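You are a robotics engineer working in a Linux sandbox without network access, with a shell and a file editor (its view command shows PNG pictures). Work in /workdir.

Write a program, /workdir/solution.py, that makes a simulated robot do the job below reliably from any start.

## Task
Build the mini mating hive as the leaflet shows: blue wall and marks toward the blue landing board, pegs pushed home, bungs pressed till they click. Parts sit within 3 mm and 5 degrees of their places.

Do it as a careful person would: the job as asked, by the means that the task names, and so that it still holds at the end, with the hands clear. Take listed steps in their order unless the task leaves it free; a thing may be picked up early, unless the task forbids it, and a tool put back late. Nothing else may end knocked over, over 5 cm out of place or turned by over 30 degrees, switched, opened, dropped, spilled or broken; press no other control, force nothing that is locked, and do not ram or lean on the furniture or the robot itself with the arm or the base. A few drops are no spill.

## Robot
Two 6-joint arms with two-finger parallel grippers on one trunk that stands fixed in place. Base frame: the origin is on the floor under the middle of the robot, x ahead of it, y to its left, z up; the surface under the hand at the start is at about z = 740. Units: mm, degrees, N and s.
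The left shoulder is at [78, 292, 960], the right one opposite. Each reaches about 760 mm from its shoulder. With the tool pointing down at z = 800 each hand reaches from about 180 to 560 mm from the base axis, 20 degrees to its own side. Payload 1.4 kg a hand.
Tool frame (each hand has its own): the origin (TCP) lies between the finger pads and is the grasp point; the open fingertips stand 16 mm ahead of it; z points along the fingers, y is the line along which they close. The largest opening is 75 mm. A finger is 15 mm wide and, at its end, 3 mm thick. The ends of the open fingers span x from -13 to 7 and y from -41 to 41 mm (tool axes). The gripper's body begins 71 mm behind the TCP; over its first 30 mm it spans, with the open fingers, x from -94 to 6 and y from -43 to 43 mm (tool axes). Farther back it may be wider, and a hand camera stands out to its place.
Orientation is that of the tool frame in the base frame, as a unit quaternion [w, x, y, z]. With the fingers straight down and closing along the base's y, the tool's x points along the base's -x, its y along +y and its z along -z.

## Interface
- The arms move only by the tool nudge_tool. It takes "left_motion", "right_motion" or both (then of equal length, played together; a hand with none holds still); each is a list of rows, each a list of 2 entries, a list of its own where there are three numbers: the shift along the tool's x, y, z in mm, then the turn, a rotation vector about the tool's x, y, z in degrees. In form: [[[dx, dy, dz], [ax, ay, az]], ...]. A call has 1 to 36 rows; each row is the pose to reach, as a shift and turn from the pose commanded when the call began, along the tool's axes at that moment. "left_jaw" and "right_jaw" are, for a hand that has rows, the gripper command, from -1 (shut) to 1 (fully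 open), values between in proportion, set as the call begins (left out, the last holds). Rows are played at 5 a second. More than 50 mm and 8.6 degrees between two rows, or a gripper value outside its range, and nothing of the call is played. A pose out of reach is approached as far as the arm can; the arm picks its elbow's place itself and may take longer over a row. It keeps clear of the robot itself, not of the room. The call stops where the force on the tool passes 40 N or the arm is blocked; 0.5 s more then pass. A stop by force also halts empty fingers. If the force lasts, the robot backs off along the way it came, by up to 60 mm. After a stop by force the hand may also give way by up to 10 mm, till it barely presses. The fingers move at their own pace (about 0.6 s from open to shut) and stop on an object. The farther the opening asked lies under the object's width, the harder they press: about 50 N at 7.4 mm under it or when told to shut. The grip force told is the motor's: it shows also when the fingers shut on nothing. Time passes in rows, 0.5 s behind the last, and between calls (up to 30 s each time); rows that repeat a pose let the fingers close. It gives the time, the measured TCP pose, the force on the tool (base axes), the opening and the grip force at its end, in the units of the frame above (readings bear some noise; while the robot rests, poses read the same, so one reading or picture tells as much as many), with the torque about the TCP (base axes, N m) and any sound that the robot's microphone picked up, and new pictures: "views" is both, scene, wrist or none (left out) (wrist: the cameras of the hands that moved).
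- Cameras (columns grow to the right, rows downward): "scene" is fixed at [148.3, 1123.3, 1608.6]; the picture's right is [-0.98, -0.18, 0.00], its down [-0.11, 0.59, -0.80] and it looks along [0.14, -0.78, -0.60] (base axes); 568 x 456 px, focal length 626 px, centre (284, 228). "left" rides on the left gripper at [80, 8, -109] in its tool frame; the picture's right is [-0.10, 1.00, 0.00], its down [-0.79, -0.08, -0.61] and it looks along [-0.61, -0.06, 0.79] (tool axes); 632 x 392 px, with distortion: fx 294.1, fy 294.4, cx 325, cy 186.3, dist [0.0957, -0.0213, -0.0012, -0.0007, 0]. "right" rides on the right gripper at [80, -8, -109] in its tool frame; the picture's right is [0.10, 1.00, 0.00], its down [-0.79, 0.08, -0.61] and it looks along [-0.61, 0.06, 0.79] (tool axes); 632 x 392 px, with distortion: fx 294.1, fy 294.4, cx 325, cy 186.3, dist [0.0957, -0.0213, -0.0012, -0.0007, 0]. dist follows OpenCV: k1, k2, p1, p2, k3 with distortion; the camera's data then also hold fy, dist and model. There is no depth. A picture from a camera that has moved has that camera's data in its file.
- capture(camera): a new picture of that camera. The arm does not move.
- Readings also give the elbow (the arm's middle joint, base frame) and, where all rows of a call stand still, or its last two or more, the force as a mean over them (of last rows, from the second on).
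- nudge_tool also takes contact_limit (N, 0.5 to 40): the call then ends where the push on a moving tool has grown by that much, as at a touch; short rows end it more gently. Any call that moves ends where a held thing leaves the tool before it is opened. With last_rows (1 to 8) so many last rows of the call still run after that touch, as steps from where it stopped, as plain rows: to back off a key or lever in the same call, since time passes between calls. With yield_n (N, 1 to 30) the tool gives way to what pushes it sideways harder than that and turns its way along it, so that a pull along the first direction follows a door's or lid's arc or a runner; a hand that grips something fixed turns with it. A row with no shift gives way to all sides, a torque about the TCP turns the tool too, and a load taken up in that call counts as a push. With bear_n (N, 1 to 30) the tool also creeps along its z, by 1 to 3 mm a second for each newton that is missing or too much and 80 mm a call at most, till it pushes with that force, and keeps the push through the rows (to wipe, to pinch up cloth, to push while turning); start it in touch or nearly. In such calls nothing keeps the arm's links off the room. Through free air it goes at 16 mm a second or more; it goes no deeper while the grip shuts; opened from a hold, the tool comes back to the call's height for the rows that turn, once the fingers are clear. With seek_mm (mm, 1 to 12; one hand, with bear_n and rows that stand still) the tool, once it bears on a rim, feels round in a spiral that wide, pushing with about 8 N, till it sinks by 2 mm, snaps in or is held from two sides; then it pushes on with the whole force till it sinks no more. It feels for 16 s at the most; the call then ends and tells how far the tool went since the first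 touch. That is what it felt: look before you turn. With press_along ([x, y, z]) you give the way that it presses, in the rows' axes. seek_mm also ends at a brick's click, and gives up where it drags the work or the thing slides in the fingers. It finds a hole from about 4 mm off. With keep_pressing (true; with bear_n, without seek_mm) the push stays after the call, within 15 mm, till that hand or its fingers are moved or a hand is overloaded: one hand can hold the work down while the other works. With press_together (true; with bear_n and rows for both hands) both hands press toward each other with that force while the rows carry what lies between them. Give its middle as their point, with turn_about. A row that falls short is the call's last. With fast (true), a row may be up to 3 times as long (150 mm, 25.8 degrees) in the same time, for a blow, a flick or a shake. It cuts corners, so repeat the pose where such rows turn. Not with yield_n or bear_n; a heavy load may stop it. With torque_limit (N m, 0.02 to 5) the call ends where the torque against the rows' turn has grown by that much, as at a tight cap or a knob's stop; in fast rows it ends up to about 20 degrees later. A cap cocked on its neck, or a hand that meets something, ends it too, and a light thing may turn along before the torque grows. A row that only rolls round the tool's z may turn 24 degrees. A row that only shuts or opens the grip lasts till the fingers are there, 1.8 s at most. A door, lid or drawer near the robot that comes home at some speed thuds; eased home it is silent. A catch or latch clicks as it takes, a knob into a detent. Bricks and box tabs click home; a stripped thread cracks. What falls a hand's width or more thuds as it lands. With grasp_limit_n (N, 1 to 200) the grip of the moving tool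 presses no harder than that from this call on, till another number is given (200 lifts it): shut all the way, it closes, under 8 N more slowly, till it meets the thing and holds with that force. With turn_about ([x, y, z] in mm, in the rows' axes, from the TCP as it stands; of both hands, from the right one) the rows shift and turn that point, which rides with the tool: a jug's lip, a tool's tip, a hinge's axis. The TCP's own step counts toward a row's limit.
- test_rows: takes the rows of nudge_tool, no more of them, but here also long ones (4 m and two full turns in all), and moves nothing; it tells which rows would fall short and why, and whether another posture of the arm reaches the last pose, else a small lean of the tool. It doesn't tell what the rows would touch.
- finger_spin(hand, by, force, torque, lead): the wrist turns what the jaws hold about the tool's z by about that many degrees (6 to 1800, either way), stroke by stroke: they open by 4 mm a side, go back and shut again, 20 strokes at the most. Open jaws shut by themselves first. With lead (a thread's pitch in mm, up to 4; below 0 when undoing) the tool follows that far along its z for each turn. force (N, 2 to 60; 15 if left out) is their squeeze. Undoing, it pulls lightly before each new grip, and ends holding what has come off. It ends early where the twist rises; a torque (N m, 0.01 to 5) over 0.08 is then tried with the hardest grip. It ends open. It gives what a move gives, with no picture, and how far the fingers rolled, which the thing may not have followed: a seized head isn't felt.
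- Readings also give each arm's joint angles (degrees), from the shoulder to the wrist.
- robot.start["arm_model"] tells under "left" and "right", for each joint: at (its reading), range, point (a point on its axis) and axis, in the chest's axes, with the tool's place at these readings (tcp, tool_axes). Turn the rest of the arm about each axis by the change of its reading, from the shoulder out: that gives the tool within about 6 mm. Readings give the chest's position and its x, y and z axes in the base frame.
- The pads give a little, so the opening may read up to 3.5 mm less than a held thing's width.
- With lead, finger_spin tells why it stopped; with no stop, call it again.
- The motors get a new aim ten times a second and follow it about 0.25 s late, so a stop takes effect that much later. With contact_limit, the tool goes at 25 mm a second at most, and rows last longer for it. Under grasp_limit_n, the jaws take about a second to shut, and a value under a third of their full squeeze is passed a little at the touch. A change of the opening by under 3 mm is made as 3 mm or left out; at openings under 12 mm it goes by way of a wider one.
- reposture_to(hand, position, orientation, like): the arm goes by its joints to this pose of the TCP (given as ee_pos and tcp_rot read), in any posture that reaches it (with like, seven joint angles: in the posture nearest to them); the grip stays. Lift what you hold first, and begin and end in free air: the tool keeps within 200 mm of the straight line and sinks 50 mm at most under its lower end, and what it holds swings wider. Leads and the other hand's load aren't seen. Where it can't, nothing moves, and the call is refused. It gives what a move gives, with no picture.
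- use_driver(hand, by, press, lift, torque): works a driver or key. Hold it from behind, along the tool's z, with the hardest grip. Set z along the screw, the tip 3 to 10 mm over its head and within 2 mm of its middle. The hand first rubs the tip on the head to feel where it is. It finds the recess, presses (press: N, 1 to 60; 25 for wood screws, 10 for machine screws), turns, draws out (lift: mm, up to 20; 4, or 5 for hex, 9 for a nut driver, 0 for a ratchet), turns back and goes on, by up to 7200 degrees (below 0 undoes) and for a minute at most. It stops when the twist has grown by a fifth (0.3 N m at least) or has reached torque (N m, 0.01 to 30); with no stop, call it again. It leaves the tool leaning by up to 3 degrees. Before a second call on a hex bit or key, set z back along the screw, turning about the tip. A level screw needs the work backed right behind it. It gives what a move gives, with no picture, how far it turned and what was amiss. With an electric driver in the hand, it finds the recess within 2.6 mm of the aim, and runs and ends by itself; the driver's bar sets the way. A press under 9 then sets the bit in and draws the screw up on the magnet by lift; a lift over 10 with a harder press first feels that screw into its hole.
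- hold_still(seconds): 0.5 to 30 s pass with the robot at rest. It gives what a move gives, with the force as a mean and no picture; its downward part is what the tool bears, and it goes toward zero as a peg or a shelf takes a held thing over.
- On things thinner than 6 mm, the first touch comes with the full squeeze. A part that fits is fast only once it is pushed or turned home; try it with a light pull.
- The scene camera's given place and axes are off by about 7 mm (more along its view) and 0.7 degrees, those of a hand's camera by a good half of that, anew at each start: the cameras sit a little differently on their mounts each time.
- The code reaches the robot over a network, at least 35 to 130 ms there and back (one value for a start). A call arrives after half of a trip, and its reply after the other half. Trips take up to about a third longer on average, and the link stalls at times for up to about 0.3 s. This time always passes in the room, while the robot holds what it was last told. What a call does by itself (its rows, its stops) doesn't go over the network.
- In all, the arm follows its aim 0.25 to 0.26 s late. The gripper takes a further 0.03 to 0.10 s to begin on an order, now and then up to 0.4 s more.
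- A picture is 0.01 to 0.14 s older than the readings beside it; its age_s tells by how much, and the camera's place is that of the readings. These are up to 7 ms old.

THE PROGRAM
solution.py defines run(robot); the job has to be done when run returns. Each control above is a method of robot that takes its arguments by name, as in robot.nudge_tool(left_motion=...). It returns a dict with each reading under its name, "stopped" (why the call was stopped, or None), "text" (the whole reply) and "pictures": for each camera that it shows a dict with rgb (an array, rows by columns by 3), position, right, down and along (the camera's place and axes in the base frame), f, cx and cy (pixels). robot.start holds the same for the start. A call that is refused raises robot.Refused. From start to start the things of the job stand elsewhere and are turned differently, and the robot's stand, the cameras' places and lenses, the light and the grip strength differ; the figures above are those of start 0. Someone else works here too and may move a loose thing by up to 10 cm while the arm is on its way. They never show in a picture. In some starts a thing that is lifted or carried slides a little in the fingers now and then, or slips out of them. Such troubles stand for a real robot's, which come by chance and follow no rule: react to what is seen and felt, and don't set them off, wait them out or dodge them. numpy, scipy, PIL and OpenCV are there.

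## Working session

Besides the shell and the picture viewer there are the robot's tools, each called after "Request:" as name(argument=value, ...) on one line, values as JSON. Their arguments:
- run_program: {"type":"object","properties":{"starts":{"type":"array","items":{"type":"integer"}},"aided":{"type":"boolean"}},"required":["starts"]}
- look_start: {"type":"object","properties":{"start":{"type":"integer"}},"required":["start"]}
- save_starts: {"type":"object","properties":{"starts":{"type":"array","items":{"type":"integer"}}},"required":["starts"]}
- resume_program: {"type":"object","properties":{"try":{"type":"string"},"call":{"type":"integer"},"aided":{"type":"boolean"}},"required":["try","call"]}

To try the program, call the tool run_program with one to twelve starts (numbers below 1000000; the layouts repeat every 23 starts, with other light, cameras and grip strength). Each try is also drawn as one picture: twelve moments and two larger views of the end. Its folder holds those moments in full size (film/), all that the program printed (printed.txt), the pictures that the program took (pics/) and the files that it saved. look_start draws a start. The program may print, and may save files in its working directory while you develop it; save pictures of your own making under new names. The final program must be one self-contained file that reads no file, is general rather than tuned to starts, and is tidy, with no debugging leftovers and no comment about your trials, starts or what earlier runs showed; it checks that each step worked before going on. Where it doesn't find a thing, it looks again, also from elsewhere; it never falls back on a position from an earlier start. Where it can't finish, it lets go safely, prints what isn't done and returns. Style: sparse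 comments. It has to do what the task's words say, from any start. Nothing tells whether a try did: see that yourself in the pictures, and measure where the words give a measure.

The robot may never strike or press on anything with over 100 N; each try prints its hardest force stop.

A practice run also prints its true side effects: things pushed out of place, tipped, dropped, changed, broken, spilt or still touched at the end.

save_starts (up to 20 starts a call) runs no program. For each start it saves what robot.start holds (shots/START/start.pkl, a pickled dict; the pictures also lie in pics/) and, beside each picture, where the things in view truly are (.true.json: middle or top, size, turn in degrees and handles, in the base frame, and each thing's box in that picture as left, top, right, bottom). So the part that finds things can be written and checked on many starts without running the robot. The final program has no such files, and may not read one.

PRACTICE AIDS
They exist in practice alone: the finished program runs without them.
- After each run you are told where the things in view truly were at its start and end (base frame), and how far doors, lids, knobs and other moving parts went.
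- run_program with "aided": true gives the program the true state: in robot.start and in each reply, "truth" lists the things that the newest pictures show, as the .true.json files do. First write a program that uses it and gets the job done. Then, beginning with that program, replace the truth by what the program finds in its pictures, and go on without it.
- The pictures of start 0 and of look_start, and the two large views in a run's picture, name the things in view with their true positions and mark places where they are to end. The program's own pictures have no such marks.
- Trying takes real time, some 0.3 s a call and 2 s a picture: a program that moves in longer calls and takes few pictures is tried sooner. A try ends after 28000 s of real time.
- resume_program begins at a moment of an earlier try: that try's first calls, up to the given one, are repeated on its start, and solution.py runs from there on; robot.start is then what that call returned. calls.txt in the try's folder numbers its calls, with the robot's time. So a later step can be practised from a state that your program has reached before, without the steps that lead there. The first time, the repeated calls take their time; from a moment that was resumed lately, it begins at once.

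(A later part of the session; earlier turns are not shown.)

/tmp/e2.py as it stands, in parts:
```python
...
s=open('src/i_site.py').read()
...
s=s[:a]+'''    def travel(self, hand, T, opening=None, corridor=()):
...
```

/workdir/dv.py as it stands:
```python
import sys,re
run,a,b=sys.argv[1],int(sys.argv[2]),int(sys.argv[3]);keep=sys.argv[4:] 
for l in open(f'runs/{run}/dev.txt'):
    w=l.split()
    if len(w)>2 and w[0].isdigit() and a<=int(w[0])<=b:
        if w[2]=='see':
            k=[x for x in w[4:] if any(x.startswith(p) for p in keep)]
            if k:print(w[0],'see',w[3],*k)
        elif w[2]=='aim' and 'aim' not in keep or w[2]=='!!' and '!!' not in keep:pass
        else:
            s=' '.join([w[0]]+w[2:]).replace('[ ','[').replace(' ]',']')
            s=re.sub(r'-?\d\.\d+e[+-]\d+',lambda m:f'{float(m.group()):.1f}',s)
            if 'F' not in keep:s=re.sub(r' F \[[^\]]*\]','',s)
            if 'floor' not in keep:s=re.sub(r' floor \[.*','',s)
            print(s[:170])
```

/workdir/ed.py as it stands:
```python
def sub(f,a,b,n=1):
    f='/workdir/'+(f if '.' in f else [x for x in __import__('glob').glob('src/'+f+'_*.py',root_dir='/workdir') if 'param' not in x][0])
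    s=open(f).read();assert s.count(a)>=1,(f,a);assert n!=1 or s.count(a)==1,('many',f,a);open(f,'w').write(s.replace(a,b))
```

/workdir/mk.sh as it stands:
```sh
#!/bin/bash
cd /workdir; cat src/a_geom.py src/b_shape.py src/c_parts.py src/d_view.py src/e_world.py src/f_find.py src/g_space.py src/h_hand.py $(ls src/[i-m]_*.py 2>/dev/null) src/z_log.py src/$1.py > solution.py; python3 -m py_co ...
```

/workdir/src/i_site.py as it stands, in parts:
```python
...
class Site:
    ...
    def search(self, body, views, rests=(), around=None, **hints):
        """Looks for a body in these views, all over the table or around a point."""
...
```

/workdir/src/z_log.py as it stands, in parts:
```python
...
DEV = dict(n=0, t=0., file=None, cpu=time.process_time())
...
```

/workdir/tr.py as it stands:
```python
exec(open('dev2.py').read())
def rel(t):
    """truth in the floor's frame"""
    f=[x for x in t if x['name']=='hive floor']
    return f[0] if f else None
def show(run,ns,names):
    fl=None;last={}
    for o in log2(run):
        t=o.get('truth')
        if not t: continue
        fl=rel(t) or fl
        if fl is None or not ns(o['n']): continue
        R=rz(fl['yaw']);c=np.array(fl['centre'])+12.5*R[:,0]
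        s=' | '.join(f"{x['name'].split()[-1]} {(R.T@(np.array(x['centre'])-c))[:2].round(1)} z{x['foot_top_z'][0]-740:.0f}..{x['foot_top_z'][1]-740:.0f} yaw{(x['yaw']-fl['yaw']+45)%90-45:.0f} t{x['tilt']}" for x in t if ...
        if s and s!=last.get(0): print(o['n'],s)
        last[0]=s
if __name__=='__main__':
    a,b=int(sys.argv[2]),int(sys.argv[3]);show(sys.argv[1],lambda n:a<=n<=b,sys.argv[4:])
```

```bash
cd /workdir && python3 - <<'E'
from ed import sub
sub('z','''    DEV["n"] = s["n"]
''','''    DEV["n"] = s["n"]
    B.racked = {p: (p.parent, p.local) for p in B.parts if p.parent in B.bases[1:]}
''')
E
./mk.sh t14; nproc; (python3 dry.py 17 15 7 22 11 5 14 20 13 0 1 2 > v/d1.txt 2>&1 &  python3 dry.py 3 4 6 8 9 10 12 16 18 19 21 > v/d2.txt 2>&1; wait) & sleep 570; cat v/d1.txt v/d2.txt
```

```text
2
17 cpu59 t1223 pics289 ASIDE bun:L30>lay ASIDE bun:L9>lay ASIDE whi:R38/14,-14>pass>lay scr:L1 lon:R11>pass lon:R12>pass blu:L1 gre:L9>pass par:L2 cup:R11>lay cup:R2 lad:R2 fra:R3 fra:R2x2 fra:R10/8,0>pass>pass yel:L2 whi:L8>pass cov:L2 lid:L1 peg:R9>pass peg:R2 bun:L5 bun:L12>lay bun:R5
15 cpu58 t1114 pics276 ASIDE whi:R21>lay scr:L1 lon:L22/-20,0>pass lon:L16/-26,0 blu:L1 gre:L12/-8,0 par:L13/14,0 cup:R11>lay cup:L3 lad:R3 fra:R9>pass fra:R11 fra:R15/8,0 fra:R18/14,0>pass yel:R9>pass whi:L8>pass cov:R9>pass lid:L1 peg:L2 peg:R2 bun:L1 bun:L7
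7 cpu57 t1092 pics263 ASIDE bun:L10>lay scr:L1 lon:L15/14,0 lon:L13/-20,0 blu:L1 gre:L10>pass par:L13/-8,0 cup:R11>lay cup:R2 lad:R2 fra:R3 fra:R2x2 fra:R12/8,0 yel:L4 whi:R3 cov:L2 lid:L2 peg:L2 peg:R12>lay peg:R2 bun:R9>lay bun:L3 bun:L12>lay bun:R5
22 cpu48 t1046 pics258 ASIDE bun:R21/-14,-14>lay ASIDE bun:L9>lay scr:L6/8,0 lon:L1x2 blu:L1 gre:L1 par:L1 cup:R2 lad:R7/8,0 fra:R2x2 fra:R1x2 yel:R23>pass>pass whi:R3 cov:L2 lid:L0 peg:L13/20,0 peg:R8>pass bun:R5 bun:L2
11 cpu44 t1015 pics259 ASIDE bun:L9>lay scr:R1 lon:L11/14,0 lon:L9/-14,0 blu:L1 gre:L9>pass par:L1 cup:R3 lad:R2 fra:R3 fra:R2x2 fra:R10/8,0 yel:L3 whi:L9>pass cov:L2 lid:L1 peg:L4 peg:R2 bun:L8/14,0 bun:L5
5 cpu42 t1066 pics265 ASIDE peg:R10>lay scr:L1 lon:L10>pass lon:L2 blu:L1 gre:L9>pass par:L1 cup:R7/8,0 lad:R2 fra:R3 fra:R2x2 fra:R1 yel:L24/-8,0>pass>pass whi:L13/8,0>pass cov:R3 lid:L1 peg:L2 peg:R1 bun:L2 bun:R2
14 cpu39 t1118 pics274 ASIDE bun:L9>lay ASIDE whi:L32/-8,0>pass>lay scr:R1 lon:L1x2 blu:L1 gre:L1 par:L1 cup:R2 lad:R9/14,0 fra:L2x2 fra:R2x2 yel:L3 whi:R9>pass cov:L2 lid:L1 peg:R11>lay peg:L2 peg:L9>lay peg:L2 bun:L5 bun:L1
20 cpu48 t1040 pics260 ASIDE peg:R11>lay ASIDE bun:L9>lay ASIDE bun:L9>lay scr:L4/8,0 lon:L1x2 blu:L1 gre:L1 par:L1 cup:R9/14,0 lad:R2 fra:L3 fra:L2 fra:R2x2 yel:R18/0,-15>pass whi:L12>pass cov:R3 lid:L1 peg:L6/-8,0 peg:R2 bun:L1x2
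13 cpu47 t1062 pics261 ASIDE peg:L29>lay ASIDE peg:L9>lay ASIDE bun:L9>lay scr:L11>lay scr:L1 lon:L1x2 blu:L1 gre:L1 par:L1 cup:R3 lad:R2 fra:R2 fra:R1x3 yel:L4 whi:R3 cov:R2 lid:L1 peg:L2 peg:L10>lay peg:L2 bun:L2x2
0 cpu47 t1039 pics269 ASIDE peg:L11>lay ASIDE bun:L10>lay scr:L1 lon:L1x2 blu:L1 gre:L2 par:L1 cup:R2 lad:R2 fra:R3 fra:R2x2 fra:R10/14,0 yel:L3 whi:L11>pass cov:R2 lid:L1 peg:R10>pass peg:L10>lay peg:L2 bun:L1 bun:R1
1 cpu48 t1111 pics285 ASIDE bun:L30>lay scr:L1 lon:L1 lon:L2 blu:L1 gre:L1 par:L1 cup:R8>pass lad:R3 fra:R9>passx2 fra:R4 fra:R2 yel:L3 whi:R4 cov:L2 lid:L0 peg:L9>lay peg:L1 peg:R9>lay peg:L2 bun:R8>pass bun:R9>pass
3 cpu45 t1088 pics265 ASIDE bun:R22>lay ASIDE whi:L14>lay ASIDE yel:R12>lay scr:L1 lon:L1x2 blu:L1 gre:L1 par:L1 cup:R11 lad:R2 fra:R3 fra:R2x2 fra:R1 yel:R4 whi:L5 cov:L2 lid:L0 peg:L11>lay peg:L1 peg:L9>lay peg:L2 bun:L3 bun:R13>pass
4 cpu38 t1032 pics249 ASIDE bun:R22>lay scr:L1 lon:L9/8,0 lon:L7/-8,0 blu:L1 gre:L9>pass par:L1 cup:R2 lad:R2 fra:R3 fra:R2x3 yel:L2 whi:R2 cov:L2 lid:L1 peg:L3 peg:R2 bun:L2 bun:R13>pass
6 cpu72 t1058 pics273 ASIDE peg:L10>lay ASIDE bun:R19/14,0>lay scr:L1 lon:L2 lon:L8/-8,0 blu:L1 gre:L1 par:L1 cup:R7/-8,0 lad:R2 fra:R3x2 fra:R2x2 yel:R8>pass whi:R2 cov:L2 lid:L0 peg:R15/-14,14>pass peg:L2 bun:L16>pass T(ree way for the left arm)>pass bun:R2
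8 cpu53 t1059 pics264 ASIDE bun:L32>lay ASIDE bun:L20/-20,0>lay scr:L1 lon:L17/-8,0>pass lon:L10/14,0 blu:L1 gre:L2 par:L2 cup:R9>pass lad:R2 fra:R6 fra:R4 fra:R3 fra:R2 yel:L4 whi:R2 cov:L2 lid:L1 peg:L4 peg:R2 bun:L5/8,0 bun:L13>pass
9 cpu48 t1094 pics267 ASIDE peg:L9>lay ASIDE bun:L8>lay ASIDE bun:R22>lay ASIDE whi:L13>lay ASIDE yel:R12>lay scr:L1 lon:L1x2 blu:L1 gre:L1 par:L1 cup:R2 lad:R2 fra:R2x2 fra:R1x2 yel:R4 whi:L5 cov:R2 lid:L1 peg:L2x2 bun:L1 bun:R11>pass
10 cpu37 t1001 pics260 ASIDE bun:L9>lay ASIDE bun:L9>lay scr:L1 lon:L1x2 blu:L1 gre:L4 par:L1 cup:R3 lad:R2 fra:R2x2 fra:R1x2 yel:L5 whi:L9>pass cov:R2 lid:L1 peg:L2 peg:R2 bun:L1 bun:L5
12 cpu61 t1144 pics276 ASIDE whi:L14>lay ASIDE yel:R23>lay scr:L1 lon:L17/-8,0>pass lon:L10/-14,0 blu:L1 gre:L9>pass par:L2 cup:R3 lad:L15 fra:R9>pass fra:R6 fra:R14/8,0 fra:R16/14,0 yel:R8>pass whi:L5 cov:L2 lid:L1 peg:R12>pass peg:R7 bun:L2 bun:R5
16 cpu56 t1087 pics269 ASIDE peg:L10>lay ASIDE bun:R11>lay ASIDE whi:R13>lay scr:L1 lon:L10/14,0 lon:L9/-14,0 blu:L1 gre:L9>pass par:L1 cup:R3 lad:R10/14,0 fra:R9>pass fra:R5 fra:R3 fra:R5 yel:R11>pass whi:R2 cov:L2 lid:L1 peg:L2 peg:R2 bun:L2 bun:L6/-8,0
18 cpu46 t1054 pics269 ASIDE peg:L10>lay ASIDE bun:L10>lay ASIDE yel:L15>lay scr:L7/14,0 lon:L1x2 blu:L1 gre:L1 par:L1 cup:R3 lad:R2 fra:R2x2 fra:R1 fra:R2 yel:R6 T(ree way for the right arm) whi:R4 cov:L2 lid:L1 peg:L2 peg:L9>lay peg:L2 bun:L2 bun:L3
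19 cpu75 t1239 pics294 ASIDE peg:L9>lay ASIDE bun:L9>lay ASIDE bun:L25>lay scr:L2 lon:L1 lon:L2 blu:L1 gre:L9>pass T(ree way for the left arm)>pass T(ree way for the left arm)>pass>lay gre:R8>pass T(ree way for the right arm)>pass par:L1 cup:R11>lay cup:R3 lad:R3 fra:L2 fra:L1 fra:L2x2 yel:L18>pass>pass whi:R4 cov:L2 lid:L0 peg:L9/8,0 peg:L2 bun:L9>lay bun:L1x2
```

```bash
cd /workdir && grep -n -A28 "pick green" v/dry19.txt | grep -v "aim\|see" | cut -c1-150 | head -40; grep -h -B3 "no free way\|make way" runs/02[45]_*/dev.txt | grep -v " see \| aim " | cut -c1-130 | tail -40
```

```text
124: 107   271  pick green wall left pass 9.3 lean 0,0 w 5.0 [  62.    0.  106.   -0. -150.   -0.]
125- 110   282    at grasp [ 0.5 -0.1 -0.  -0.1  0.  -0.1] 27.0
126- 111   283    width 5.0 5.0 0.1
127- 112   286    in hand [  0.3   0.  123.3  -0.  150.   -0. ]
128- 112   286  move green wall left pass 7.0
129- 113   291  TROUBLE NoWay('no free way for the left arm')
130- 115   294   slipped by [0. 0.]
131- 115   294  move green wall left pass 7.0
132- 115   294  TROUBLE NoWay('no free way for the left arm')
133- 117   297  move green wall left pass 25.8
134- 121   313    at grasp [-0.9 -0.1 -0.3 -0.1 -0.1 -0. ] 27.0
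135- 122   313    width 5.0 5.0 0.1
136- 125   318  move green wall right lay 4.5
137- 126   322    q right [-23.  57. 109. -48.  32.  65.]
138- 126   323    in hand [-77.1  -0.   33.5  -0.   60.1   0. ]
139- 127   325    lowered -0.0 [-1.   1.5 -0. ] [0.  0.1 0.1] F [0.0, 0.3, -0.9] floor [375.9 181.9]
140: 130   330  pick green wall right pass 8.4 lean 0,0 w 5.0 [ 66.   0.   7.  -0. -90.  -0.]
141- 133   339    at grasp [-0.4 -0.5 -0.2  0.  -0.1 -0. ] 27.0
142- 134   340    width 5.0 5.0 0.1
143- 135   342    in hand [-6.7  0.  66.2 -0.  90.1 -0. ]
144- 135   342  move green wall right pass 6.3
145- 136   350  TROUBLE NoWay('no free way for the right arm')
146- 140   363   slipped by [0. 0.]
147- 140   363  move green wall right pass 6.4
148- 145   385    at grasp [-0.3  0.4 -0.7 -0.2  0.   0.1] 27.0
149- 146   386    width 5.0 5.0 0.1
150- 149   390  move green wall left seat 0.1
151- 150   395    q left [32. 37. 60. 84. 91. 32.]
152- 151   400    in hand [  0.3   0.   91.7  -0.  180.    0. ]
153- 152   403    in hand [  0.3   0.   91.7  -0.  180.    0. ]
154- 152   403    line 104.3 [  0.1   0.9 104.3] [-0.  -0.  -0.1] F [0.3, -0.5, -0.2] floor [375.9 181.9]
156- 153   405    ENTER green wall 100 try 0 ok 93.1 [ 0.2 -0.5 93.1] [ 0.  -0.1  0.1] F [0.3, -0.5, -0.2] floor [375.9 181.9]
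157- 154   408    in hand [  0.3   0.   91.7  -0.  180.    0. ]
158- 154   408    line 53.8 [-0.2 -0.3 53.6] [-0.1  0.   0.1] F [0.3, -0.5, -0.2] floor [375.9 181.9]
161- 155   410    in hand [  0.3   0.   91.7  -0.  180.    0. ]
162- 155   410    line 55.8 [ 1.2  1.9 55.1] [ 0.5 -0.4  0.1] F [0.3, -0.5, -0.2] floor [375.9 181.9]
164- 156   413    ENTER green wall 50 try 0 ok 42.6 [-1.1 -1.4 42.5] [-0.1  0.  -0. ] F [0.3, -0.5, -0.2] floor [375.9 181.9]
165- 157   415    lowered -0.0 [ 0.1 -0.1 -0.2] [-0.1  0.  -0.1] F [0.3, -0.5, -0.2] floor [375.9 181.9]
166- 160   420  deviation [0. 0.] [ 0. -0.  0.  0.  0.  0.] 0.0
167- 160   420  pick partition left seat 0.6 lean 0,0 w 5.0 [  11.   -0.   91. -180.    0.    0.]
 444   908  TROUBLE Trouble('the ladder is stuck')
 444   908 FAIL ladder gave up
 444   908  move ladder right lay 9.9
 445   913  TROUBLE NoWay('no free way for the right arm')
--
 456   925    in hand [ 1.470e+01 -1.000e-01  9.950e+01 -1.270e+02 -1.271e+02  2.000e-01]
 456   925  move yellow slide right pass 20.4
 457   929  TROUBLE NoWay('no free way for the right arm')
--
 193   419    in hand [-3.200e+01 -2.000e-01  9.170e+01 -1.799e+02 -0.000e+00 -1.000e-01]
 193   419  move blue wall left seat 0.2
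 194   424    q left [24. 44. 48. 86. 90. 21.]
 194   424  TROUBLE NoWay('no free way for the right arm')
```

```bash
cd /workdir && python3 dv.py 025_start11 528 660 | grep -v "in hand" | cut -c1-120 | head -90; python3 tr.py 025_start11 520 660 lid cover | awk 'NR%4==1' | cut -c1-200 | head -30
```

```text
528 deviation [1. 0.2] [-0.8 0.5 0.1 -0.1 -0.1 -0.] 0.0
528 DONE cover
528 CHECKPOINT 15 cpu 125 rss 304
528 pick lid left seat 0.8 lean 0,0 w 49.2 [3. -3. 25. -119. 119. 16.]
533 at grasp [-0. -0. 0.4 -0. -0.1 -0.1] 71.2
534 width 49.4 49.2 50.2
536 move lid left seat 0.0
537 q left [36. 46. 54. 68. 98. 36.]
541 line 25.8 [-1.9 -0.3 24.6] [-0. -0.5 0.]
542 land 21.8 [-2.5 -0.3 21.] [-0.3 -0.2 0.1]
543 sweep [1. 0.] 0.6 22.8 [-0.9 -0.8 21.] [-0.4 -0.6 0.]
544 sweep [1. 0.] 0.6 23.6 [-0.1 -1. 21.3] [-0.5 -0.8 -0.]
545 sweep [1. 0.] 1.1 25.7 [2.1 -1. 22.] [-0.5 -1.4 -0.2]
546 pushed 1.5 21.0 [1.8 -0.6 20.2] [0.4 -0.1 -0.1]
547 pushed -1.5 21.7 [1.1 -0.3 20.3] [0.7 -0.2 -0.2]
548 pushed -3 20.9 [1.6 0. 18.3] [0.2 -1.1 -0.5]
548 ENTER lid 20 try 0 no 20.9 [1.6 0. 18.3] [0.2 -1.1 -0.5]
549 PECK lid [0. 0.] no 21.9 [1.5 1.2 19.6] [0.7 -0.6 0.2]
550 PECK lid [-0.4 0.4] no 18.6 [0.6 0.5 17.1] [0.5 -0.4 -0.1]
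551 PECK lid [0.1 -0.8] no 19.0 [0.3 0.9 17.1] [0.8 -0.4 0.3]
552 PECK lid [0.6 0.8] no 23.6 [0.5 2.2 21.3] [0.9 -0.5 0.4]
555 line 29.5 [-1.4 1. 27.5] [0.2 -0.7 0.2]
556 land 22.0 [-2.2 0.2 20.9] [-0.4 -0.2 0.1]
557 sweep [1. 0.] 0.6 22.2 [-1.8 -0. 20.8] [-0.5 -0.3 0.1]
558 sweep [1. 0.] 1.1 22.8 [-1. 0.1 21.1] [-0.5 -0.5 0.1]
559 sweep [1. 0.] 1.6 24.1 [0.1 -0.2 21.5] [-0.6 -0.8 0.]
560 sweep [1. 0.] 2.1 25.9 [2.4 -0. 22.] [-0.6 -1.4 -0.1]
561 pushed 1.5 21.1 [1.9 1.7 19.1] [-0.1 -0.8 -0.1]
562 pushed -1.5 21.8 [1.1 1.5 19.] [0.5 -1. -0.1]
563 pushed -3 21.6 [1.2 1.7 18.7] [0.5 -1.1 -0.1]
563 ENTER lid 20 try 1 no 21.6 [1.2 1.7 18.7] [0.5 -1.1 -0.1]
564 PECK lid [-1.2 -0.2] no 18.7 [-0.5 1.4 16.9] [0.7 -0.4 -0.]
565 PECK lid [1.1 -0.7] no 23.2 [1.9 -0.1 21.3] [0.8 -0.4 0.1]
566 PECK lid [-0.4 1.4] no 25.2 [2.9 1.8 22.1] [1.2 -0.7 -0.1]
567 PECK lid [-0.7 -1.4] no 24.2 [0.8 -0.7 21.7] [1. -0.5 -0.1]
570 line 27.3 [-2.2 0.3 25.7] [-0.1 -0.7 0.2]
572 line 30.0 [-0.5 0.2 26.4] [0.3 -1.5 0.]
573 land 23.1 [-1.2 -0.8 20.4] [-0.4 -1. 0.1]
574 sweep [1. 0.] 0.6 24.7 [1.2 -0.6 20.6] [-0.4 -1.6 -0.]
575 sweep [1. 0.] 0.6 25.8 [2. -0.9 21.1] [-0.5 -1.9 -0.1]
576 sweep [1. 0.] 1.1 26.6 [2.7 -0.9 21.4] [-0.5 -2.1 -0.1]
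577 pushed 1.5 20.6 [1.6 -0.1 19.6] [-0.1 -0.4 -0.1]
578 pushed -1.5 21.2 [1. 0.7 19.] [0.5 -0.8 -0.2]
579 pushed -3 21.4 [1.4 1.3 18.7] [0.5 -0.9 -0.4]
579 ENTER lid 20 try 2 no 21.4 [1.4 1.3 18.7] [0.5 -0.9 -0.4]
580 PECK lid [1.6 0.6] no 22.5 [2.1 2.6 20.8] [1.3 -0.1 0.1]
581 PECK lid [-1.7 0.7] no 17.8 [-0.7 0.5 16.7] [0.6 -0.2 0.1]
582 PECK lid [0.8 -1.7] no 23.7 [1.6 0.2 21.4] [1. -0.4 0.2]
583 PECK lid [0.6 1.9] no 23.3 [2.8 1.8 21.2] [1. -0.4 0.2]
586 shifted
586 line 28.4 [1.8 -0.8 26.8] [-0.1 0.7 -0.4]
588 line 27.9 [2.1 0.6 26.3] [0.6 0.4 0.3]
589 land 23.0 [1.4 -0.3 21.2] [0.1 0.7 0.2]
590 sweep [-1. -0.] 0.6 26.0 [-2. -0.7 22.3] [0.3 1.5 0.4]
591 sweep [-1. -0.] 0.6 26.1 [-2.4 -0.7 22.2] [0.3 1.6 0.3]
592 pushed 1.5 21.6 [-1.8 -0.4 20.4] [0.8 -0.1 0.1]
593 pushed -1.5 21.0 [-0.8 -0.9 20.1] [0.6 -0.1 -0.1]
594 pushed -3 20.7 [-0.4 -0.8 20.] [0.3 0.1 -0.]
594 ENTER lid 20 try 3 no 20.7 [-0.4 -0.8 20.] [0.3 0.1 -0.]
595 PECK lid [-1.8 -1.] no 21.7 [-0.5 -0.7 19.7] [0.9 0.3 -0.1]
596 PECK lid [2.1 -0.5] no 22.5 [2.1 -0.4 21.] [0.8 -0.2 0.1]
597 PECK lid [-1.3 1.8] no 18.9 [-0.4 1.1 17.5] [0.7 -0.3 0.]
598 PECK lid [-0.3 -2.3] no 21.8 [0.7 -1.5 20.4] [0.9 -0.1 0.1]
601 shifted
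601 line 27.5 [0.8 -0.9 26.1] [-0.2 0.5 -0.3]
603 line 26.7 [2.1 0.4 26.1] [0.4 0.1 -0.]
604 land 22.2 [1.5 -0.3 21.1] [-0.1 0.4 -0.]
605 sweep [-1. -0.] 0.6 23.7 [-0.7 -0.7 21.8] [0.1 0.9 0.1]
606 sweep [-1. -0.] 0.6 24.8 [-2.5 -0.9 21.8] [0.1 1.3 0.1]
607 pushed 1.5 20.8 [-1.1 -1.2 20.1] [0.5 0. -0.2]
608 pushed -1.5 20.9 [-0.2 -0.7 20.] [0.5 -0.1 -0.1]
609 pushed -3 20.7 [1.5 -0.8 20.4] [0.2 -0. -0.1]
609 ENTER lid 20 try 4 no 20.7 [1.5 -0.8 20.4] [0.2 -0. -0.1]
610 PECK lid [1.8 1.5] no 22.2 [2.4 2.5 20.6] [1. -0.2 -0.]
611 PECK lid [-2.5 0.1] no 21.4 [-1. 0.9 20.4] [0.6 -0.1 0.]
612 PECK lid [1.8 -1.8] no 22.4 [2.3 -1.4 20.7] [1.1 -0.2 0.1]
613 PECK lid [-0.1 2.6] no 24.7 [1.9 3.1 21.8] [1.2 -0.6 0.2]
616 line 27.0 [1.6 -0.6 26.1] [0. 0.4 0.]
618 line 26.1 [2.1 -0.1 25.4] [0.4 0.1 0.1]
619 land 22.1 [2.1 -0. 21.3] [0.1 0.3 0.1]
620 sweep [-1. -0.] 0.6 23.0 [1.2 -0.1 21.7] [0.2 0.5 0.1]
621 sweep [-1. -0.] 1.1 24.8 [-2.7 -1.1 21.5] [0.3 1.3 0.2]
622 pushed 1.5 21.7 [-1.4 -1.1 20.5] [0.6 -0.2 0.]
623 pushed -1.5 20.8 [-0.6 -1.2 20.2] [0.3 0.1 -0.1]
624 pushed -3 20.8 [0.5 -1.5 20.2] [0.3 0.1 -0.1]
624 ENTER lid 20 try 5 no 20.8 [0.5 -1.5 20.2] [0.3 0.1 -0.1]
625 PECK lid [-1.7 -2.1] no 21.8 [-0.6 -1.6 20.4] [0.9 0.1 -0.1]
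626 PECK lid [2.7 0.4] no 22.2 [2.8 0.2 20.8] [0.9 -0.1 -0.]
627 PECK lid [-2.3 1.6] no 23.7 [0.2 3.3 21.4] [1.1 -0.4 0.]
628 PECK lid [0.6 -2.8] no 21.6 [1.3 -1.3 20.4] [0.8 -0.1 -0.1]
520 slide [-115.5    0. ] z15..111 yaw0 t0 | slide [116.5   1. ] z15..111 yaw0 t1 | cover [1.5 1. ] z133..161 yaw0 t1
524 slide [-115.5    0. ] z15..111 yaw0 t0 | slide [116.5   1. ] z15..111 yaw0 t1 | cover [-0.5  1. ] z115..138 yaw0 t0
542 slide [-115.5    0. ] z15..111 yaw0 t0 | slide [116.5   1. ] z15..111 yaw0 t1 | cover [-0.5  1. ] z115..138 yaw0 t0 | lid [-2.5 -1. ] z138..167 yaw1 t0
546 slide [-115.5    0. ] z15..111 yaw0 t0 | slide [116.5   1. ] z15..111 yaw0 t1 | cover [0.5 1. ] z115..138 yaw0 t0 | lid [ 1.5 -1. ] z137..166 yaw1 t0
550 slide [-115.5    0. ] z15..111 yaw0 t0 | slide [116.5   1. ] z15..111 yaw0 t1 | cover [0.5 1. ] z115..138 yaw0 t0 | lid [ 0.5 -0. ] z133..163 yaw1 t1
556 slide [-115.5    0. ] z15..111 yaw0 t1 | slide [116.5   1. ] z15..111 yaw0 t1 | cover [-0.5  1. ] z115..138 yaw0 t0 | lid [-1.5  0. ] z137..166 yaw1 t1
560 slide [-115.5    0. ] z15..111 yaw0 t0 | slide [116.5   1. ] z15..111 yaw0 t1 | cover [0.5 1. ] z115..138 yaw0 t0 | lid [ 1.5 -0. ] z136..170 yaw1 t1
565 slide [-115.5    0. ] z15..111 yaw0 t0 | slide [116.5   1. ] z15..111 yaw0 t1 | cover [-0.5  1. ] z115..138 yaw0 t0 | lid [ 2.5 -1. ] z137..167 yaw1 t1
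569 slide [-115.5    0. ] z15..111 yaw0 t1 | slide [116.5   1. ] z15..111 yaw0 t1 | cover [-0.5  1. ] z115..138 yaw0 t0 | lid [-1.5  0. ] z142..172 yaw1 t1
574 slide [-115.5    0. ] z15..111 yaw0 t0 | slide [116.5   1. ] z15..111 yaw0 t1 | cover [0.5 1. ] z115..138 yaw0 t0 | lid [ 1.5 -1. ] z135..169 yaw1 t2
579 slide [-115.5    0. ] z15..111 yaw0 t0 | slide [116.5   1. ] z15..111 yaw0 t1 | cover [0.5 1. ] z115..138 yaw0 t0 | lid [ 1.5 -0. ] z134..166 yaw0 t1
583 slide [-116.5    0. ] z15..111 yaw0 t1 | slide [116.5   1. ] z15..111 yaw0 t1 | cover [-0.5  1. ] z115..138 yaw1 t0 | lid [2.5 1. ] z137..168 yaw1 t1
588 slide [-116.5    0. ] z15..111 yaw0 t1 | slide [116.5   1. ] z15..111 yaw0 t1 | cover [-0.5  1. ] z115..138 yaw1 t0 | lid [ 2.5 -1. ] z142..173 yaw1 t1
593 slide [-116.5    0. ] z15..111 yaw0 t1 | slide [116.5   1. ] z15..111 yaw0 t0 | cover [-0.5  1. ] z115..138 yaw0 t0 | lid [-0.5 -2. ] z137..166 yaw1 t1
597 slide [-116.5    0. ] z15..111 yaw0 t1 | slide [116.5   1. ] z15..111 yaw0 t0 | cover [-0.5  0. ] z115..138 yaw0 t0 | lid [-0.5  0. ] z134..163 yaw1 t1
602 slide [-116.5    0. ] z15..111 yaw0 t1 | slide [116.5   1. ] z15..111 yaw0 t0 | cover [-0.5  0. ] z115..138 yaw1 t0 | lid [ 2.5 -2. ] z143..171 yaw1 t0
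606 slide [-116.5    0. ] z15..111 yaw0 t1 | slide [116.5   1. ] z15..111 yaw0 t0 | cover [-0.5  0. ] z115..138 yaw1 t0 | lid [-0.5 -3. ] z137..169 yaw1 t1
610 slide [-116.5    0. ] z15..111 yaw0 t1 | slide [116.5   1. ] z15..111 yaw0 t0 | cover [ 0.5 -0. ] z115..138 yaw1 t0 | lid [ 2.5 -0. ] z137..167 yaw1 t1
614 slide [-116.5    0. ] z15..111 yaw0 t1 | slide [116.5   1. ] z15..111 yaw0 t0 | cover [ 0.5 -0. ] z115..138 yaw1 t0 | lid [ 0.5 -0. ] z138..169 yaw2 t1
620 slide [-116.5    0. ] z15..111 yaw0 t1 | slide [115.5   1. ] z15..111 yaw0 t0 | cover [ 0.5 -0. ] z115..138 yaw1 t0 | lid [ 2.5 -2. ] z138..167 yaw1 t1
624 slide [-115.5    0. ] z15..111 yaw0 t0 | slide [116.5   1. ] z15..111 yaw0 t1 | cover [ 0.5 -0. ] z115..138 yaw0 t0 | lid [ 1.5 -3. ] z137..166 yaw1 t0
628 slide [-116.5    0. ] z15..111 yaw0 t1 | slide [116.5   1. ] z15..111 yaw0 t0 | cover [ 0.5 -0. ] z115..138 yaw0 t0 | lid [ 2.5 -4. ] z137..166 yaw1 t1
635 slide [-116.5    0. ] z15..111 yaw0 t1 | slide [116.5   1. ] z15..111 yaw0 t0 | cover [ 0.5 -0. ] z115..138 yaw0 t0 | lid [ 3.5 -2. ] z160..191 yaw1 t1
642 slide [-116.5    0. ] z15..111 yaw0 t1 | slide [116.5   1. ] z15..111 yaw0 t0 | cover [ 0.5 -0. ] z115..138 yaw0 t0 | lid [-1.5 -1. ] z141..173 yaw0 t1
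647 slide [-115.5    0. ] z15..111 yaw0 t0 | slide [116.5   1. ] z15..111 yaw0 t1 | cover [ 0.5 -0. ] z115..138 yaw0 t0 | lid [ 1.5 -2. ] z136..171 yaw0 t2
651 slide [-115.5    0. ] z15..111 yaw0 t0 | slide [116.5   1. ] z15..111 yaw0 t1 | cover [ 1.5 -0. ] z115..138 yaw0 t0 | lid [ 1.5 -0. ] z132..161 yaw0 t0
```

```bash
cd /workdir && python3 dv.py 025_start16 312 520 | grep  "ENTER\|PECK\|TROU\|land\|shifted\|slipped" | cut -c1-120 | head -70; python3 tr.py 025_start16 330 470 cup | awk 'NR%3==1' | cut -c1-200 | head -24
```

```text
333 ENTER cup 128 try 0 no 124.9 [-0.6 -0.2 114.9] [14.3 0.3 0.]
334 PECK cup [0. 0.] ok 122.0 [-0.3 -0.7 112.1] [14.2 0.1 0.1]
341 ENTER cup 105 try 0 no 130.5 [-13.3 18.4 117.1] [18.2 2.4 -0.7]
342 PECK cup [0. 0.] ok 99.4 [-0.9 0.4 89.5] [14.2 0. -0.2]
347 land 7.3 [-1.6 -2.5 7.2] [-0.1 0.2 0.1]
348 land 4.9 [-0.1 -4. 4.7] [-0.3 -0. 0.1]
357 ENTER cup 5 try 0 no 3.1 [-0.7 4.1 2.3] [1.1 -0.1 0.1]
358 PECK cup [0. 0.] no 4.0 [-0.6 3. 3.5] [0.7 -0. -0.]
359 PECK cup [-0.5 0.4] no 3.3 [-0.4 2.5 2.7] [0.7 -0.1 0.]
360 PECK cup [0.1 -0.9] no 2.2 [-0.7 -0.3 1.8] [0.5 -0.3 0.2]
361 PECK cup [0.8 0.9] no 5.4 [1.4 1.7 5.1] [0.3 -0.2 -0.1]
367 land 5.7 [-0.7 -2.9 5.5] [0.2 -0.4 -0.]
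377 ENTER cup 5 try 1 no 3.1 [-1.2 2.3 2.5] [0.8 -0.1 -0.1]
378 PECK cup [-1.4 -0.2] no 3.9 [-1.4 1. 3.4] [0.6 -0.3 0.1]
379 PECK cup [1.4 -0.8] no 5.5 [1.6 0.7 5.1] [0.5 -0.1 -0.]
380 PECK cup [-0.5 1.6] no 5.3 [0.4 1.4 5.1] [0.2 -0.2 -0.1]
381 PECK cup [-0.9 -1.5] no 5.5 [-0.1 -3.2 5.3] [0. -0.3 -0.]
387 land 5.1 [-1.1 -2.7 5.1] [-0.1 0. -0.]
397 ENTER cup 5 try 2 no 3.4 [-1.7 5.6 2.5] [1.2 0.1 0.]
398 PECK cup [1.9 0.6] no 5.5 [0.3 2.1 5.1] [0.6 -0. -0.1]
399 PECK cup [-2. 0.8] no 6.0 [-2.5 1.8 5.7] [0.4 -0.1 0.]
400 PECK cup [1. -1.9] no 5.4 [1. -0.2 5.] [0.5 -0.2 -0.2]
401 PECK cup [0.7 2.1] no 4.9 [1.6 -0.4 4.9] [0.1 0.1 -0.]
407 land 5.0 [-1.4 -2.1 4.9] [0.1 -0.1 -0.1]
419 ENTER cup 5 try 3 no 4.1 [-1.4 2.8 3.5] [0.9 0.1 -0.2]
420 PECK cup [-2.2 -1.1] no 5.7 [-1.6 -1.1 5.5] [0.3 0. 0.]
421 PECK cup [2.5 -0.5] no 5.4 [1.3 -4. 5.2] [0.1 -0.2 0.1]
422 PECK cup [-1.6 2.] no 5.7 [-2.4 2.7 5.5] [0.3 0.1 -0.2]
423 PECK cup [-0.4 -2.5] no 5.8 [-2.2 -1.9 5.6] [0.4 0.1 0.1]
429 land 5.2 [-1.1 -3. 5.] [-0.2 0. -0.1]
438 ENTER cup 5 try 4 no 2.8 [-1. 5.9 1.9] [1.2 0. 0.]
439 PECK cup [2.2 1.7] no 4.0 [-0.9 3.8 3.4] [0.8 0.3 0.1]
440 PECK cup [-3. 0.1] no 5.6 [-1.9 -0.4 5.5] [0.1 -0.1 -0.1]
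441 PECK cup [2.2 -2.] no 5.9 [-2. -0.1 5.4] [0.5 0.2 -0.]
442 PECK cup [-0.1 2.9] no 6.0 [-2.1 3.5 5.8] [0.4 0. -0.2]
449 land 6.0 [-0.9 -1.8 5.5] [0.4 -0.5 -0.]
458 ENTER cup 5 try 5 no 4.3 [-1.7 1.8 3.7] [0.9 0.1 -0.1]
459 PECK cup [-2.1 -2.3] no 5.7 [-2.3 0.3 5.4] [0.5 0.1 -0.2]
460 PECK cup [3.3 0.4] no 5.0 [1.2 -4. 4.9] [-0.1 0.2 0.1]
461 PECK cup [-2.8 1.8] no 5.9 [-2.3 2.8 5.7] [0.2 -0. -0.2]
462 PECK cup [0.8 -3.1] no 5.5 [0.3 -4.6 5.4] [0. -0.2 0.1]
463 TROUBLE Trouble('the cup does not go in')
470 slipped by [1.2 0.1]
477 ENTER cup 128 try 0 ok 121.9 [-1.1 -0.5 112.1] [14.1 -0. 0.1]
483 ENTER cup 105 try 0 no 128.9 [-12.8 11.2 116.2] [17.3 2.3 -0.2]
484 PECK cup [0. 0.] no 130.7 [-12.7 18. 117.3] [18.4 2.3 -0.7]
485 PECK cup [-0.5 0.4] no 130.7 [-13.8 18.6 117.2] [18.5 2.5 -0.7]
486 PECK cup [0.1 -0.9] no 130.6 [-13.5 16.9 117.1] [18.5 2.4 -0.8]
487 PECK cup [0.8 0.9] no 130.6 [-12.5 17.3 117.2] [18.4 2.2 -0.4]
494 land 121.3 [0.3 -2.2 111.6] [13.8 -0.1 -0.2]
498 ENTER cup 105 try 1 ok 99.2 [-1.3 2.2 89.3] [14.2 0.2 0.2]
503 land 5.1 [-0.8 -2.8 5.1] [0. -0.1 -0.]
512 ENTER cup 5 try 0 no 6.1 [-1.7 2.2 5.6] [0.6 0.4 -0.4]
513 PECK cup [0. 0.] no 5.6 [-0.6 0.4 5.4] [0.2 -0. -0.3]
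514 PECK cup [-0.5 0.4] ok 0.6 [-0.2 0.2 0.4] [0.2 -0.1 -0.1]
330 cup [ 78.5 -13. ] z143..257 yaw0 t14
334 cup [ 77.5 -12. ] z112..226 yaw0 t14
337 cup [ 77.5 -10. ] z120..234 yaw0 t14
342 cup [ 77.5 -11. ] z89..204 yaw0 t14
347 cup [76.5 -2. ] z17..115 yaw0 t0
355 cup [77.5  5. ] z12..112 yaw0 t2
358 cup [77.5  4. ] z13..112 yaw0 t2
361 cup [79.5  2. ] z15..112 yaw0 t1
365 cup [76.5 -2. ] z20..118 yaw0 t1
373 cup [78.5 -2. ] z15..113 yaw0 t1
376 cup [77.5  5. ] z13..112 yaw0 t1
379 cup [80.5  1. ] z14..113 yaw0 t1
382 cup [77.5 -2. ] z20..118 yaw0 t1
387 cup [77.5 -3. ] z15..113 yaw0 t1
392 cup [79.5 -3. ] z15..113 yaw0 t1
396 cup [77.5  6. ] z12..112 yaw-1 t3
399 cup [76.5  2. ] z15..113 yaw0 t1
402 cup [80.5 -0. ] z16..114 yaw0 t1
405 cup [76.5 -1. ] z18..116 yaw0 t1
415 cup [78.5 -1. ] z15..113 yaw0 t1
418 cup [77.5  4. ] z13..112 yaw0 t1
421 cup [80.5 -3. ] z15..113 yaw0 t1
424 cup [77.5 -3. ] z16..114 yaw0 t1
429 cup [77.5 -3. ] z15..112 yaw0 t1
```

```bash
cd /workdir && cat > en.py <<'E'
import glob,re,sys,collections
import numpy as np
R=collections.defaultdict(list)
for f in sorted(glob.glob('runs/02[4-9]_*/dev.txt')):
    gate=None
    for l in open(f):
        m=re.search(r'ENTER ([a-z ]+) (\d+) try (\d) (ok|no) (-?[\d.]+)',l)
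        if m: gate=int(m[2]);R[m[1],gate].append((m[4],float(m[5])-gate,'E'+m[3]))
        m=re.search(r'PECK ([a-z ]+) \[.*?\] (ok|no) (-?[\d.]+)',l)
        if m: R[m[1],gate].append((m[2],float(m[3])-gate,'P'))
for k,v in R.items():
    e0=[x[0]=='ok' for x in v if x[2]=='E0']
    no=np.array([x[1] for x in v if x[0]=='no'])
    print(k,'first',sum(e0),'/',len(e0),'no-levels hist(-4..4)',np.histogram(no.clip(-3.9,3.9),np.arange(-4,5))[0], 'ok median',np.median([x[1] for x in v if x[0]=='ok']).round(1))
E
python3 en.py
```

```text
('screen', 5) first 20 / 23 no-levels hist(-4..4) [ 0  0  0 13  3  1  0  0] ok median -4.3
('long wall', 14) first 44 / 47 no-levels hist(-4..4) [0 0 0 2 1 0 0 0] ok median -7.0
('blue wall', 100) first 23 / 23 no-levels hist(-4..4) [0 0 0 0 0 0 0 0] ok median -6.3
('blue wall', 50) first 20 / 23 no-levels hist(-4..4) [0 1 0 4 0 0 0 0] ok median -5.2
('green wall', 100) first 22 / 23 no-levels hist(-4..4) [0 0 0 0 0 0 1 0] ok median -6.6
('green wall', 50) first 20 / 23 no-levels hist(-4..4) [0 0 1 1 0 1 0 0] ok median -6.2
('partition', 100) first 24 / 24 no-levels hist(-4..4) [0 0 0 0 0 0 0 0] ok median -6.9
('partition', 50) first 21 / 24 no-levels hist(-4..4) [0 1 2 0 0 0 0 0] ok median -6.7
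('cup', 128) first 24 / 25 no-levels hist(-4..4) [1 0 0 0 0 0 0 0] ok median -6.5
('cup', 105) first 19 / 25 no-levels hist(-4..4) [ 0  0  0  0  0  0  0 28] ok median -6.9
('cup', 5) first 9 / 24 no-levels hist(-4..4) [ 0  4 18 32 49  9  0  0] ok median -4.9
('ladder', 126) first 30 / 32 no-levels hist(-4..4) [0 0 1 0 1 0 0 0] ok median -6.1
('ladder', 95) first 32 / 32 no-levels hist(-4..4) [0 0 0 0 0 0 0 0] ok median -6.2
('frame', 78) first 89 / 92 no-levels hist(-4..4) [0 2 0 1 0 0 0 0] ok median -6.5
('frame', 13) first 87 / 92 no-levels hist(-4..4) [0 1 1 0 0 2 0 1] ok median -6.4
('cover', 23) first 10 / 22 no-levels hist(-4..4) [ 0  0  3  5 18  5  5  4] ok median -6.1
('lid', 20) first 6 / 27 no-levels hist(-4..4) [ 0  3  3  8 59 91 24 12] ok median -6.3
('bung', 12) first 37 / 41 no-levels hist(-4..4) [0 0 0 4 3 2 0 0] ok median -1.7
```

```bash
cd /workdir; grep -l seek src*/*.py | head
```

```text
src/t12.py
src_bak10/t12.py
src_bak11/t12.py
src_bak12/t12.py
src_bak13/t12.py
```

```bash
cd /workdir && cat src/t12.py; grep -l "resumed\|seek" runs/01*/printed.txt 2>/dev/null | head; ls runs | sed 's/_.*//' | uniq | tr '\n' ' '; grep -h -i "seek\|felt" runs/01[3-9]*/printed.txt | cut -c1-300 | head -20
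```

```text
def trial_put(self, hand, base, seat, stop=0.):
    part, way, corners = hand.load, seat.way, hand.load.shape.vertices
    axes = np.array([np.cross([0, 1, 0], way), [0, 1, 0], way]); depths = apply(seat.pose, corners) @ way; gate = seat.gates[0]
    front = corners[depths < depths.min() + (4.5 if part.name != "screen" else 1)]; foot = (front.min(0) + front.max(0)) / 2 * [1, 1, 0]
    def goal(height=0., aside=(0, 0), lean=np.zeros(3)):
        P = pose(apply(seat.pose, foot))
        return base.T @ pose(np.r_[aside, height] @ axes) @ P @ pose(R=rot(lean)) @ inv(P) @ seat.pose
    tool = lambda *w: goal(*w) @ inv(part.local)
    def where():
        return np.r_[(apply(part.T, foot) - apply(goal(), foot)) @ base.T[:3, :3], rotvec(base.T[:3, :3].T @ part.T[:3, :3] @ seat.pose[:3, :3].T)].round(1)
    out = way_out(part.shape, goal(), base.T[:3, :3] @ way, self.obstacles(part)); hover = pose(out) @ goal()
    self.travel(hand, hover @ inv(part.local)); part.loosen(SLIP * 2, hand.T); base.loosen(LYING * 2)
    eyes = self.post_watcher(hand, part, np.array([goal(gate + 3), hover, goal(gate / 2), goal(stop)]))
    self.check_load(hand, *eyes); say("TR q", hand.link.round())
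    snug = np.array([1, 1] if part.name == "screen" else [0, 1]); R = np.random.default_rng(3)
    for k in range(12):
        mode = ("lean", "flat", "seek")[k % 3]; err = R.normal(size=2) * .6; t0 = DEV["t"]
        point = apply(part.local, foot); ss = [np.r_[snug * sg, 0] for sg in ((1, 1), (1, -1), (-1, 1), (-1, -1))]
        s = max(ss, key=lambda s: hand.motion(hand.link, point)[0, 2] @ hand.swing(point, base.T[:3, :3] @ s))
        aside = err - (1.5 * s[:2] if mode != "seek" else 0); lean = np.cross(UP, s / np.array([1.4, 1, 1])) * (2.5 if mode == "lean" else 0)
        hand.glide(tool(gate + STANDOFF + 2, aside, lean), free=k == 0); base.loosen(LYING); self.check_load(hand, *eyes); f0 = base.T[:3, 3]
        step = hand.aim(apply(part.local, front), apply(goal(gate, aside, lean), front), axes @ base.T[:3, :3].T, np.r_[np.maximum(seat.slack, .9), 2], hand.angles_for(tool(gate, aside, lean)))
        say("TR", k, mode, "err", err.round(1), "s", s[:2], "at", where())
        hand.drive(hand.link + np.outer([.4, .8, 1], step * 1.2)); say("TR    landed", where())
        if mode == "seek":
            hand.nudge([np.zeros(6)] * 2, bear_n=8, seek_mm=4, press_along=(hand.T[:3, :3].T @ -UP).tolist())
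            say("TR    sought", where(), hand.reply["text"][:hand.reply["text"].index("t: ")][:300], hand.reply["stopped"], round(DEV["t"] - t0))
            up = hand.T[:3, :3].T @ UP
            hand.nudge([np.r_[up * d, 0, 0, 0] for d in (8, 16, 24, 32, 40, 46)]); hand.lose_track(); hand.regain_track()
        else:
            push = np.eye(6)[1] * hand.give(hand.link, point, -2 * UP)[1]
            for amount in (7, 10):
                hand.lean_on(push, hand.swing(point, base.T[:3, :3] @ unit(s)), np.linspace(0, amount, 7)); say("TR    swept", where())
                if where()[2] < gate - 1.5: break
            if where()[2] < gate - 1:
                hand.glide(tool(max(gate - 9, -2)), free=False); say("TR    lowered", where(), round(DEV["t"] - t0))
            hand.glide(pose(UP * (gate + 8 - where()[2])) @ hand.T, free=False)
        base.loosen(LYING * 2); self.check_load(hand, *eyes); say("TR    floor moved", (base.T[:3, 3] - f0).round(1))
    Builder.put0(self, hand, base, seat, stop)
Builder.put0, Builder.put = Builder.put, trial_put
def run(robot):
    B = Builder(Logged(robot))
    try:
        resume(B); B.fill(B.unfilled[0]); checkpoint(B)
    except Exception as e:
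        say(traceback.format_exc()); print(repr(e))
002 004 005 006 007 008 009 010 011 012 013 014 015 016 017 018 019 020 021 022 023 024 025 
```

```bash
cd /workdir && grep -h -A2 "TR [0-9]* seek" runs/0[12]*/dev.txt | grep "seek\|sought" | cut -c1-260 | head -24
```

```text
 129   269 TR 2 seek err [-0.3 -0.1] s [ 0 -1] at [ 0.5  1.3 18.4  0.4 -0.2 -0. ]
 131   289 TR    sought [-2.3  1.6 -1.3  0.6  0.2 -0. ]  None 24
 153   320 TR 5 seek err [ 0.1 -0.2] s [ 0 -1] at [ 0.8  2.3 18.7  0.7  0.1 -0.1]
 155   340 TR    sought [-2.4  1.3 -1.3  0.2  0.9 -0. ]  None 24
 177   373 TR 8 seek err [ 0.3 -0.1] s [ 0 -1] at [ 1.6  1.6 17.7  0.4 -0.1 -0.2]
 179   393 TR    sought [-2.7  1.7 -1.1  0.3  0.9 -0.1]  None 24
 201   425 TR 11 seek err [ 0.3 -0.3] s [ 0 -1] at [ 1.   1.1 17.7  0.3 -0.  -0.2]
 203   445 TR    sought [-2.3  1.4 -1.5  0.2  0.8 -0.1]  None 24
 135   302 TR 2 seek err [-0.3 -0.1] s [-1  1] at [-1.6  1.3 11.1  0.3  0.5 -0.3]
 137   322 TR    sought [-6.6 -0.6  0.6  1.   5.9  0.3]  None 27
 162   359 TR 5 seek err [ 0.1 -0.2] s [-1  1] at [-1.1  1.  11.8  0.4  0.4  0.2]
 164   379 TR    sought [ 0.4  2.6 -0.5  0.2  5.5  0.9]  None 25
 193   421 TR 8 seek err [ 0.3 -0.1] s [-1  1] at [-0.9  1.  11.1  0.5  0.3  0.1]
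 195   441 TR    sought [-11.3  -1.4   0.3   1.5   4.9  -0.3]  None 25
 220   478 TR 11 seek err [ 0.3 -0.3] s [-1  1] at [-1.9  1.5 12.5 -0.2  1.  -0.1]
 222   498 TR    sought [-6.3  2.2 -0.1  0.8  6.  -0.6]  None 24
```

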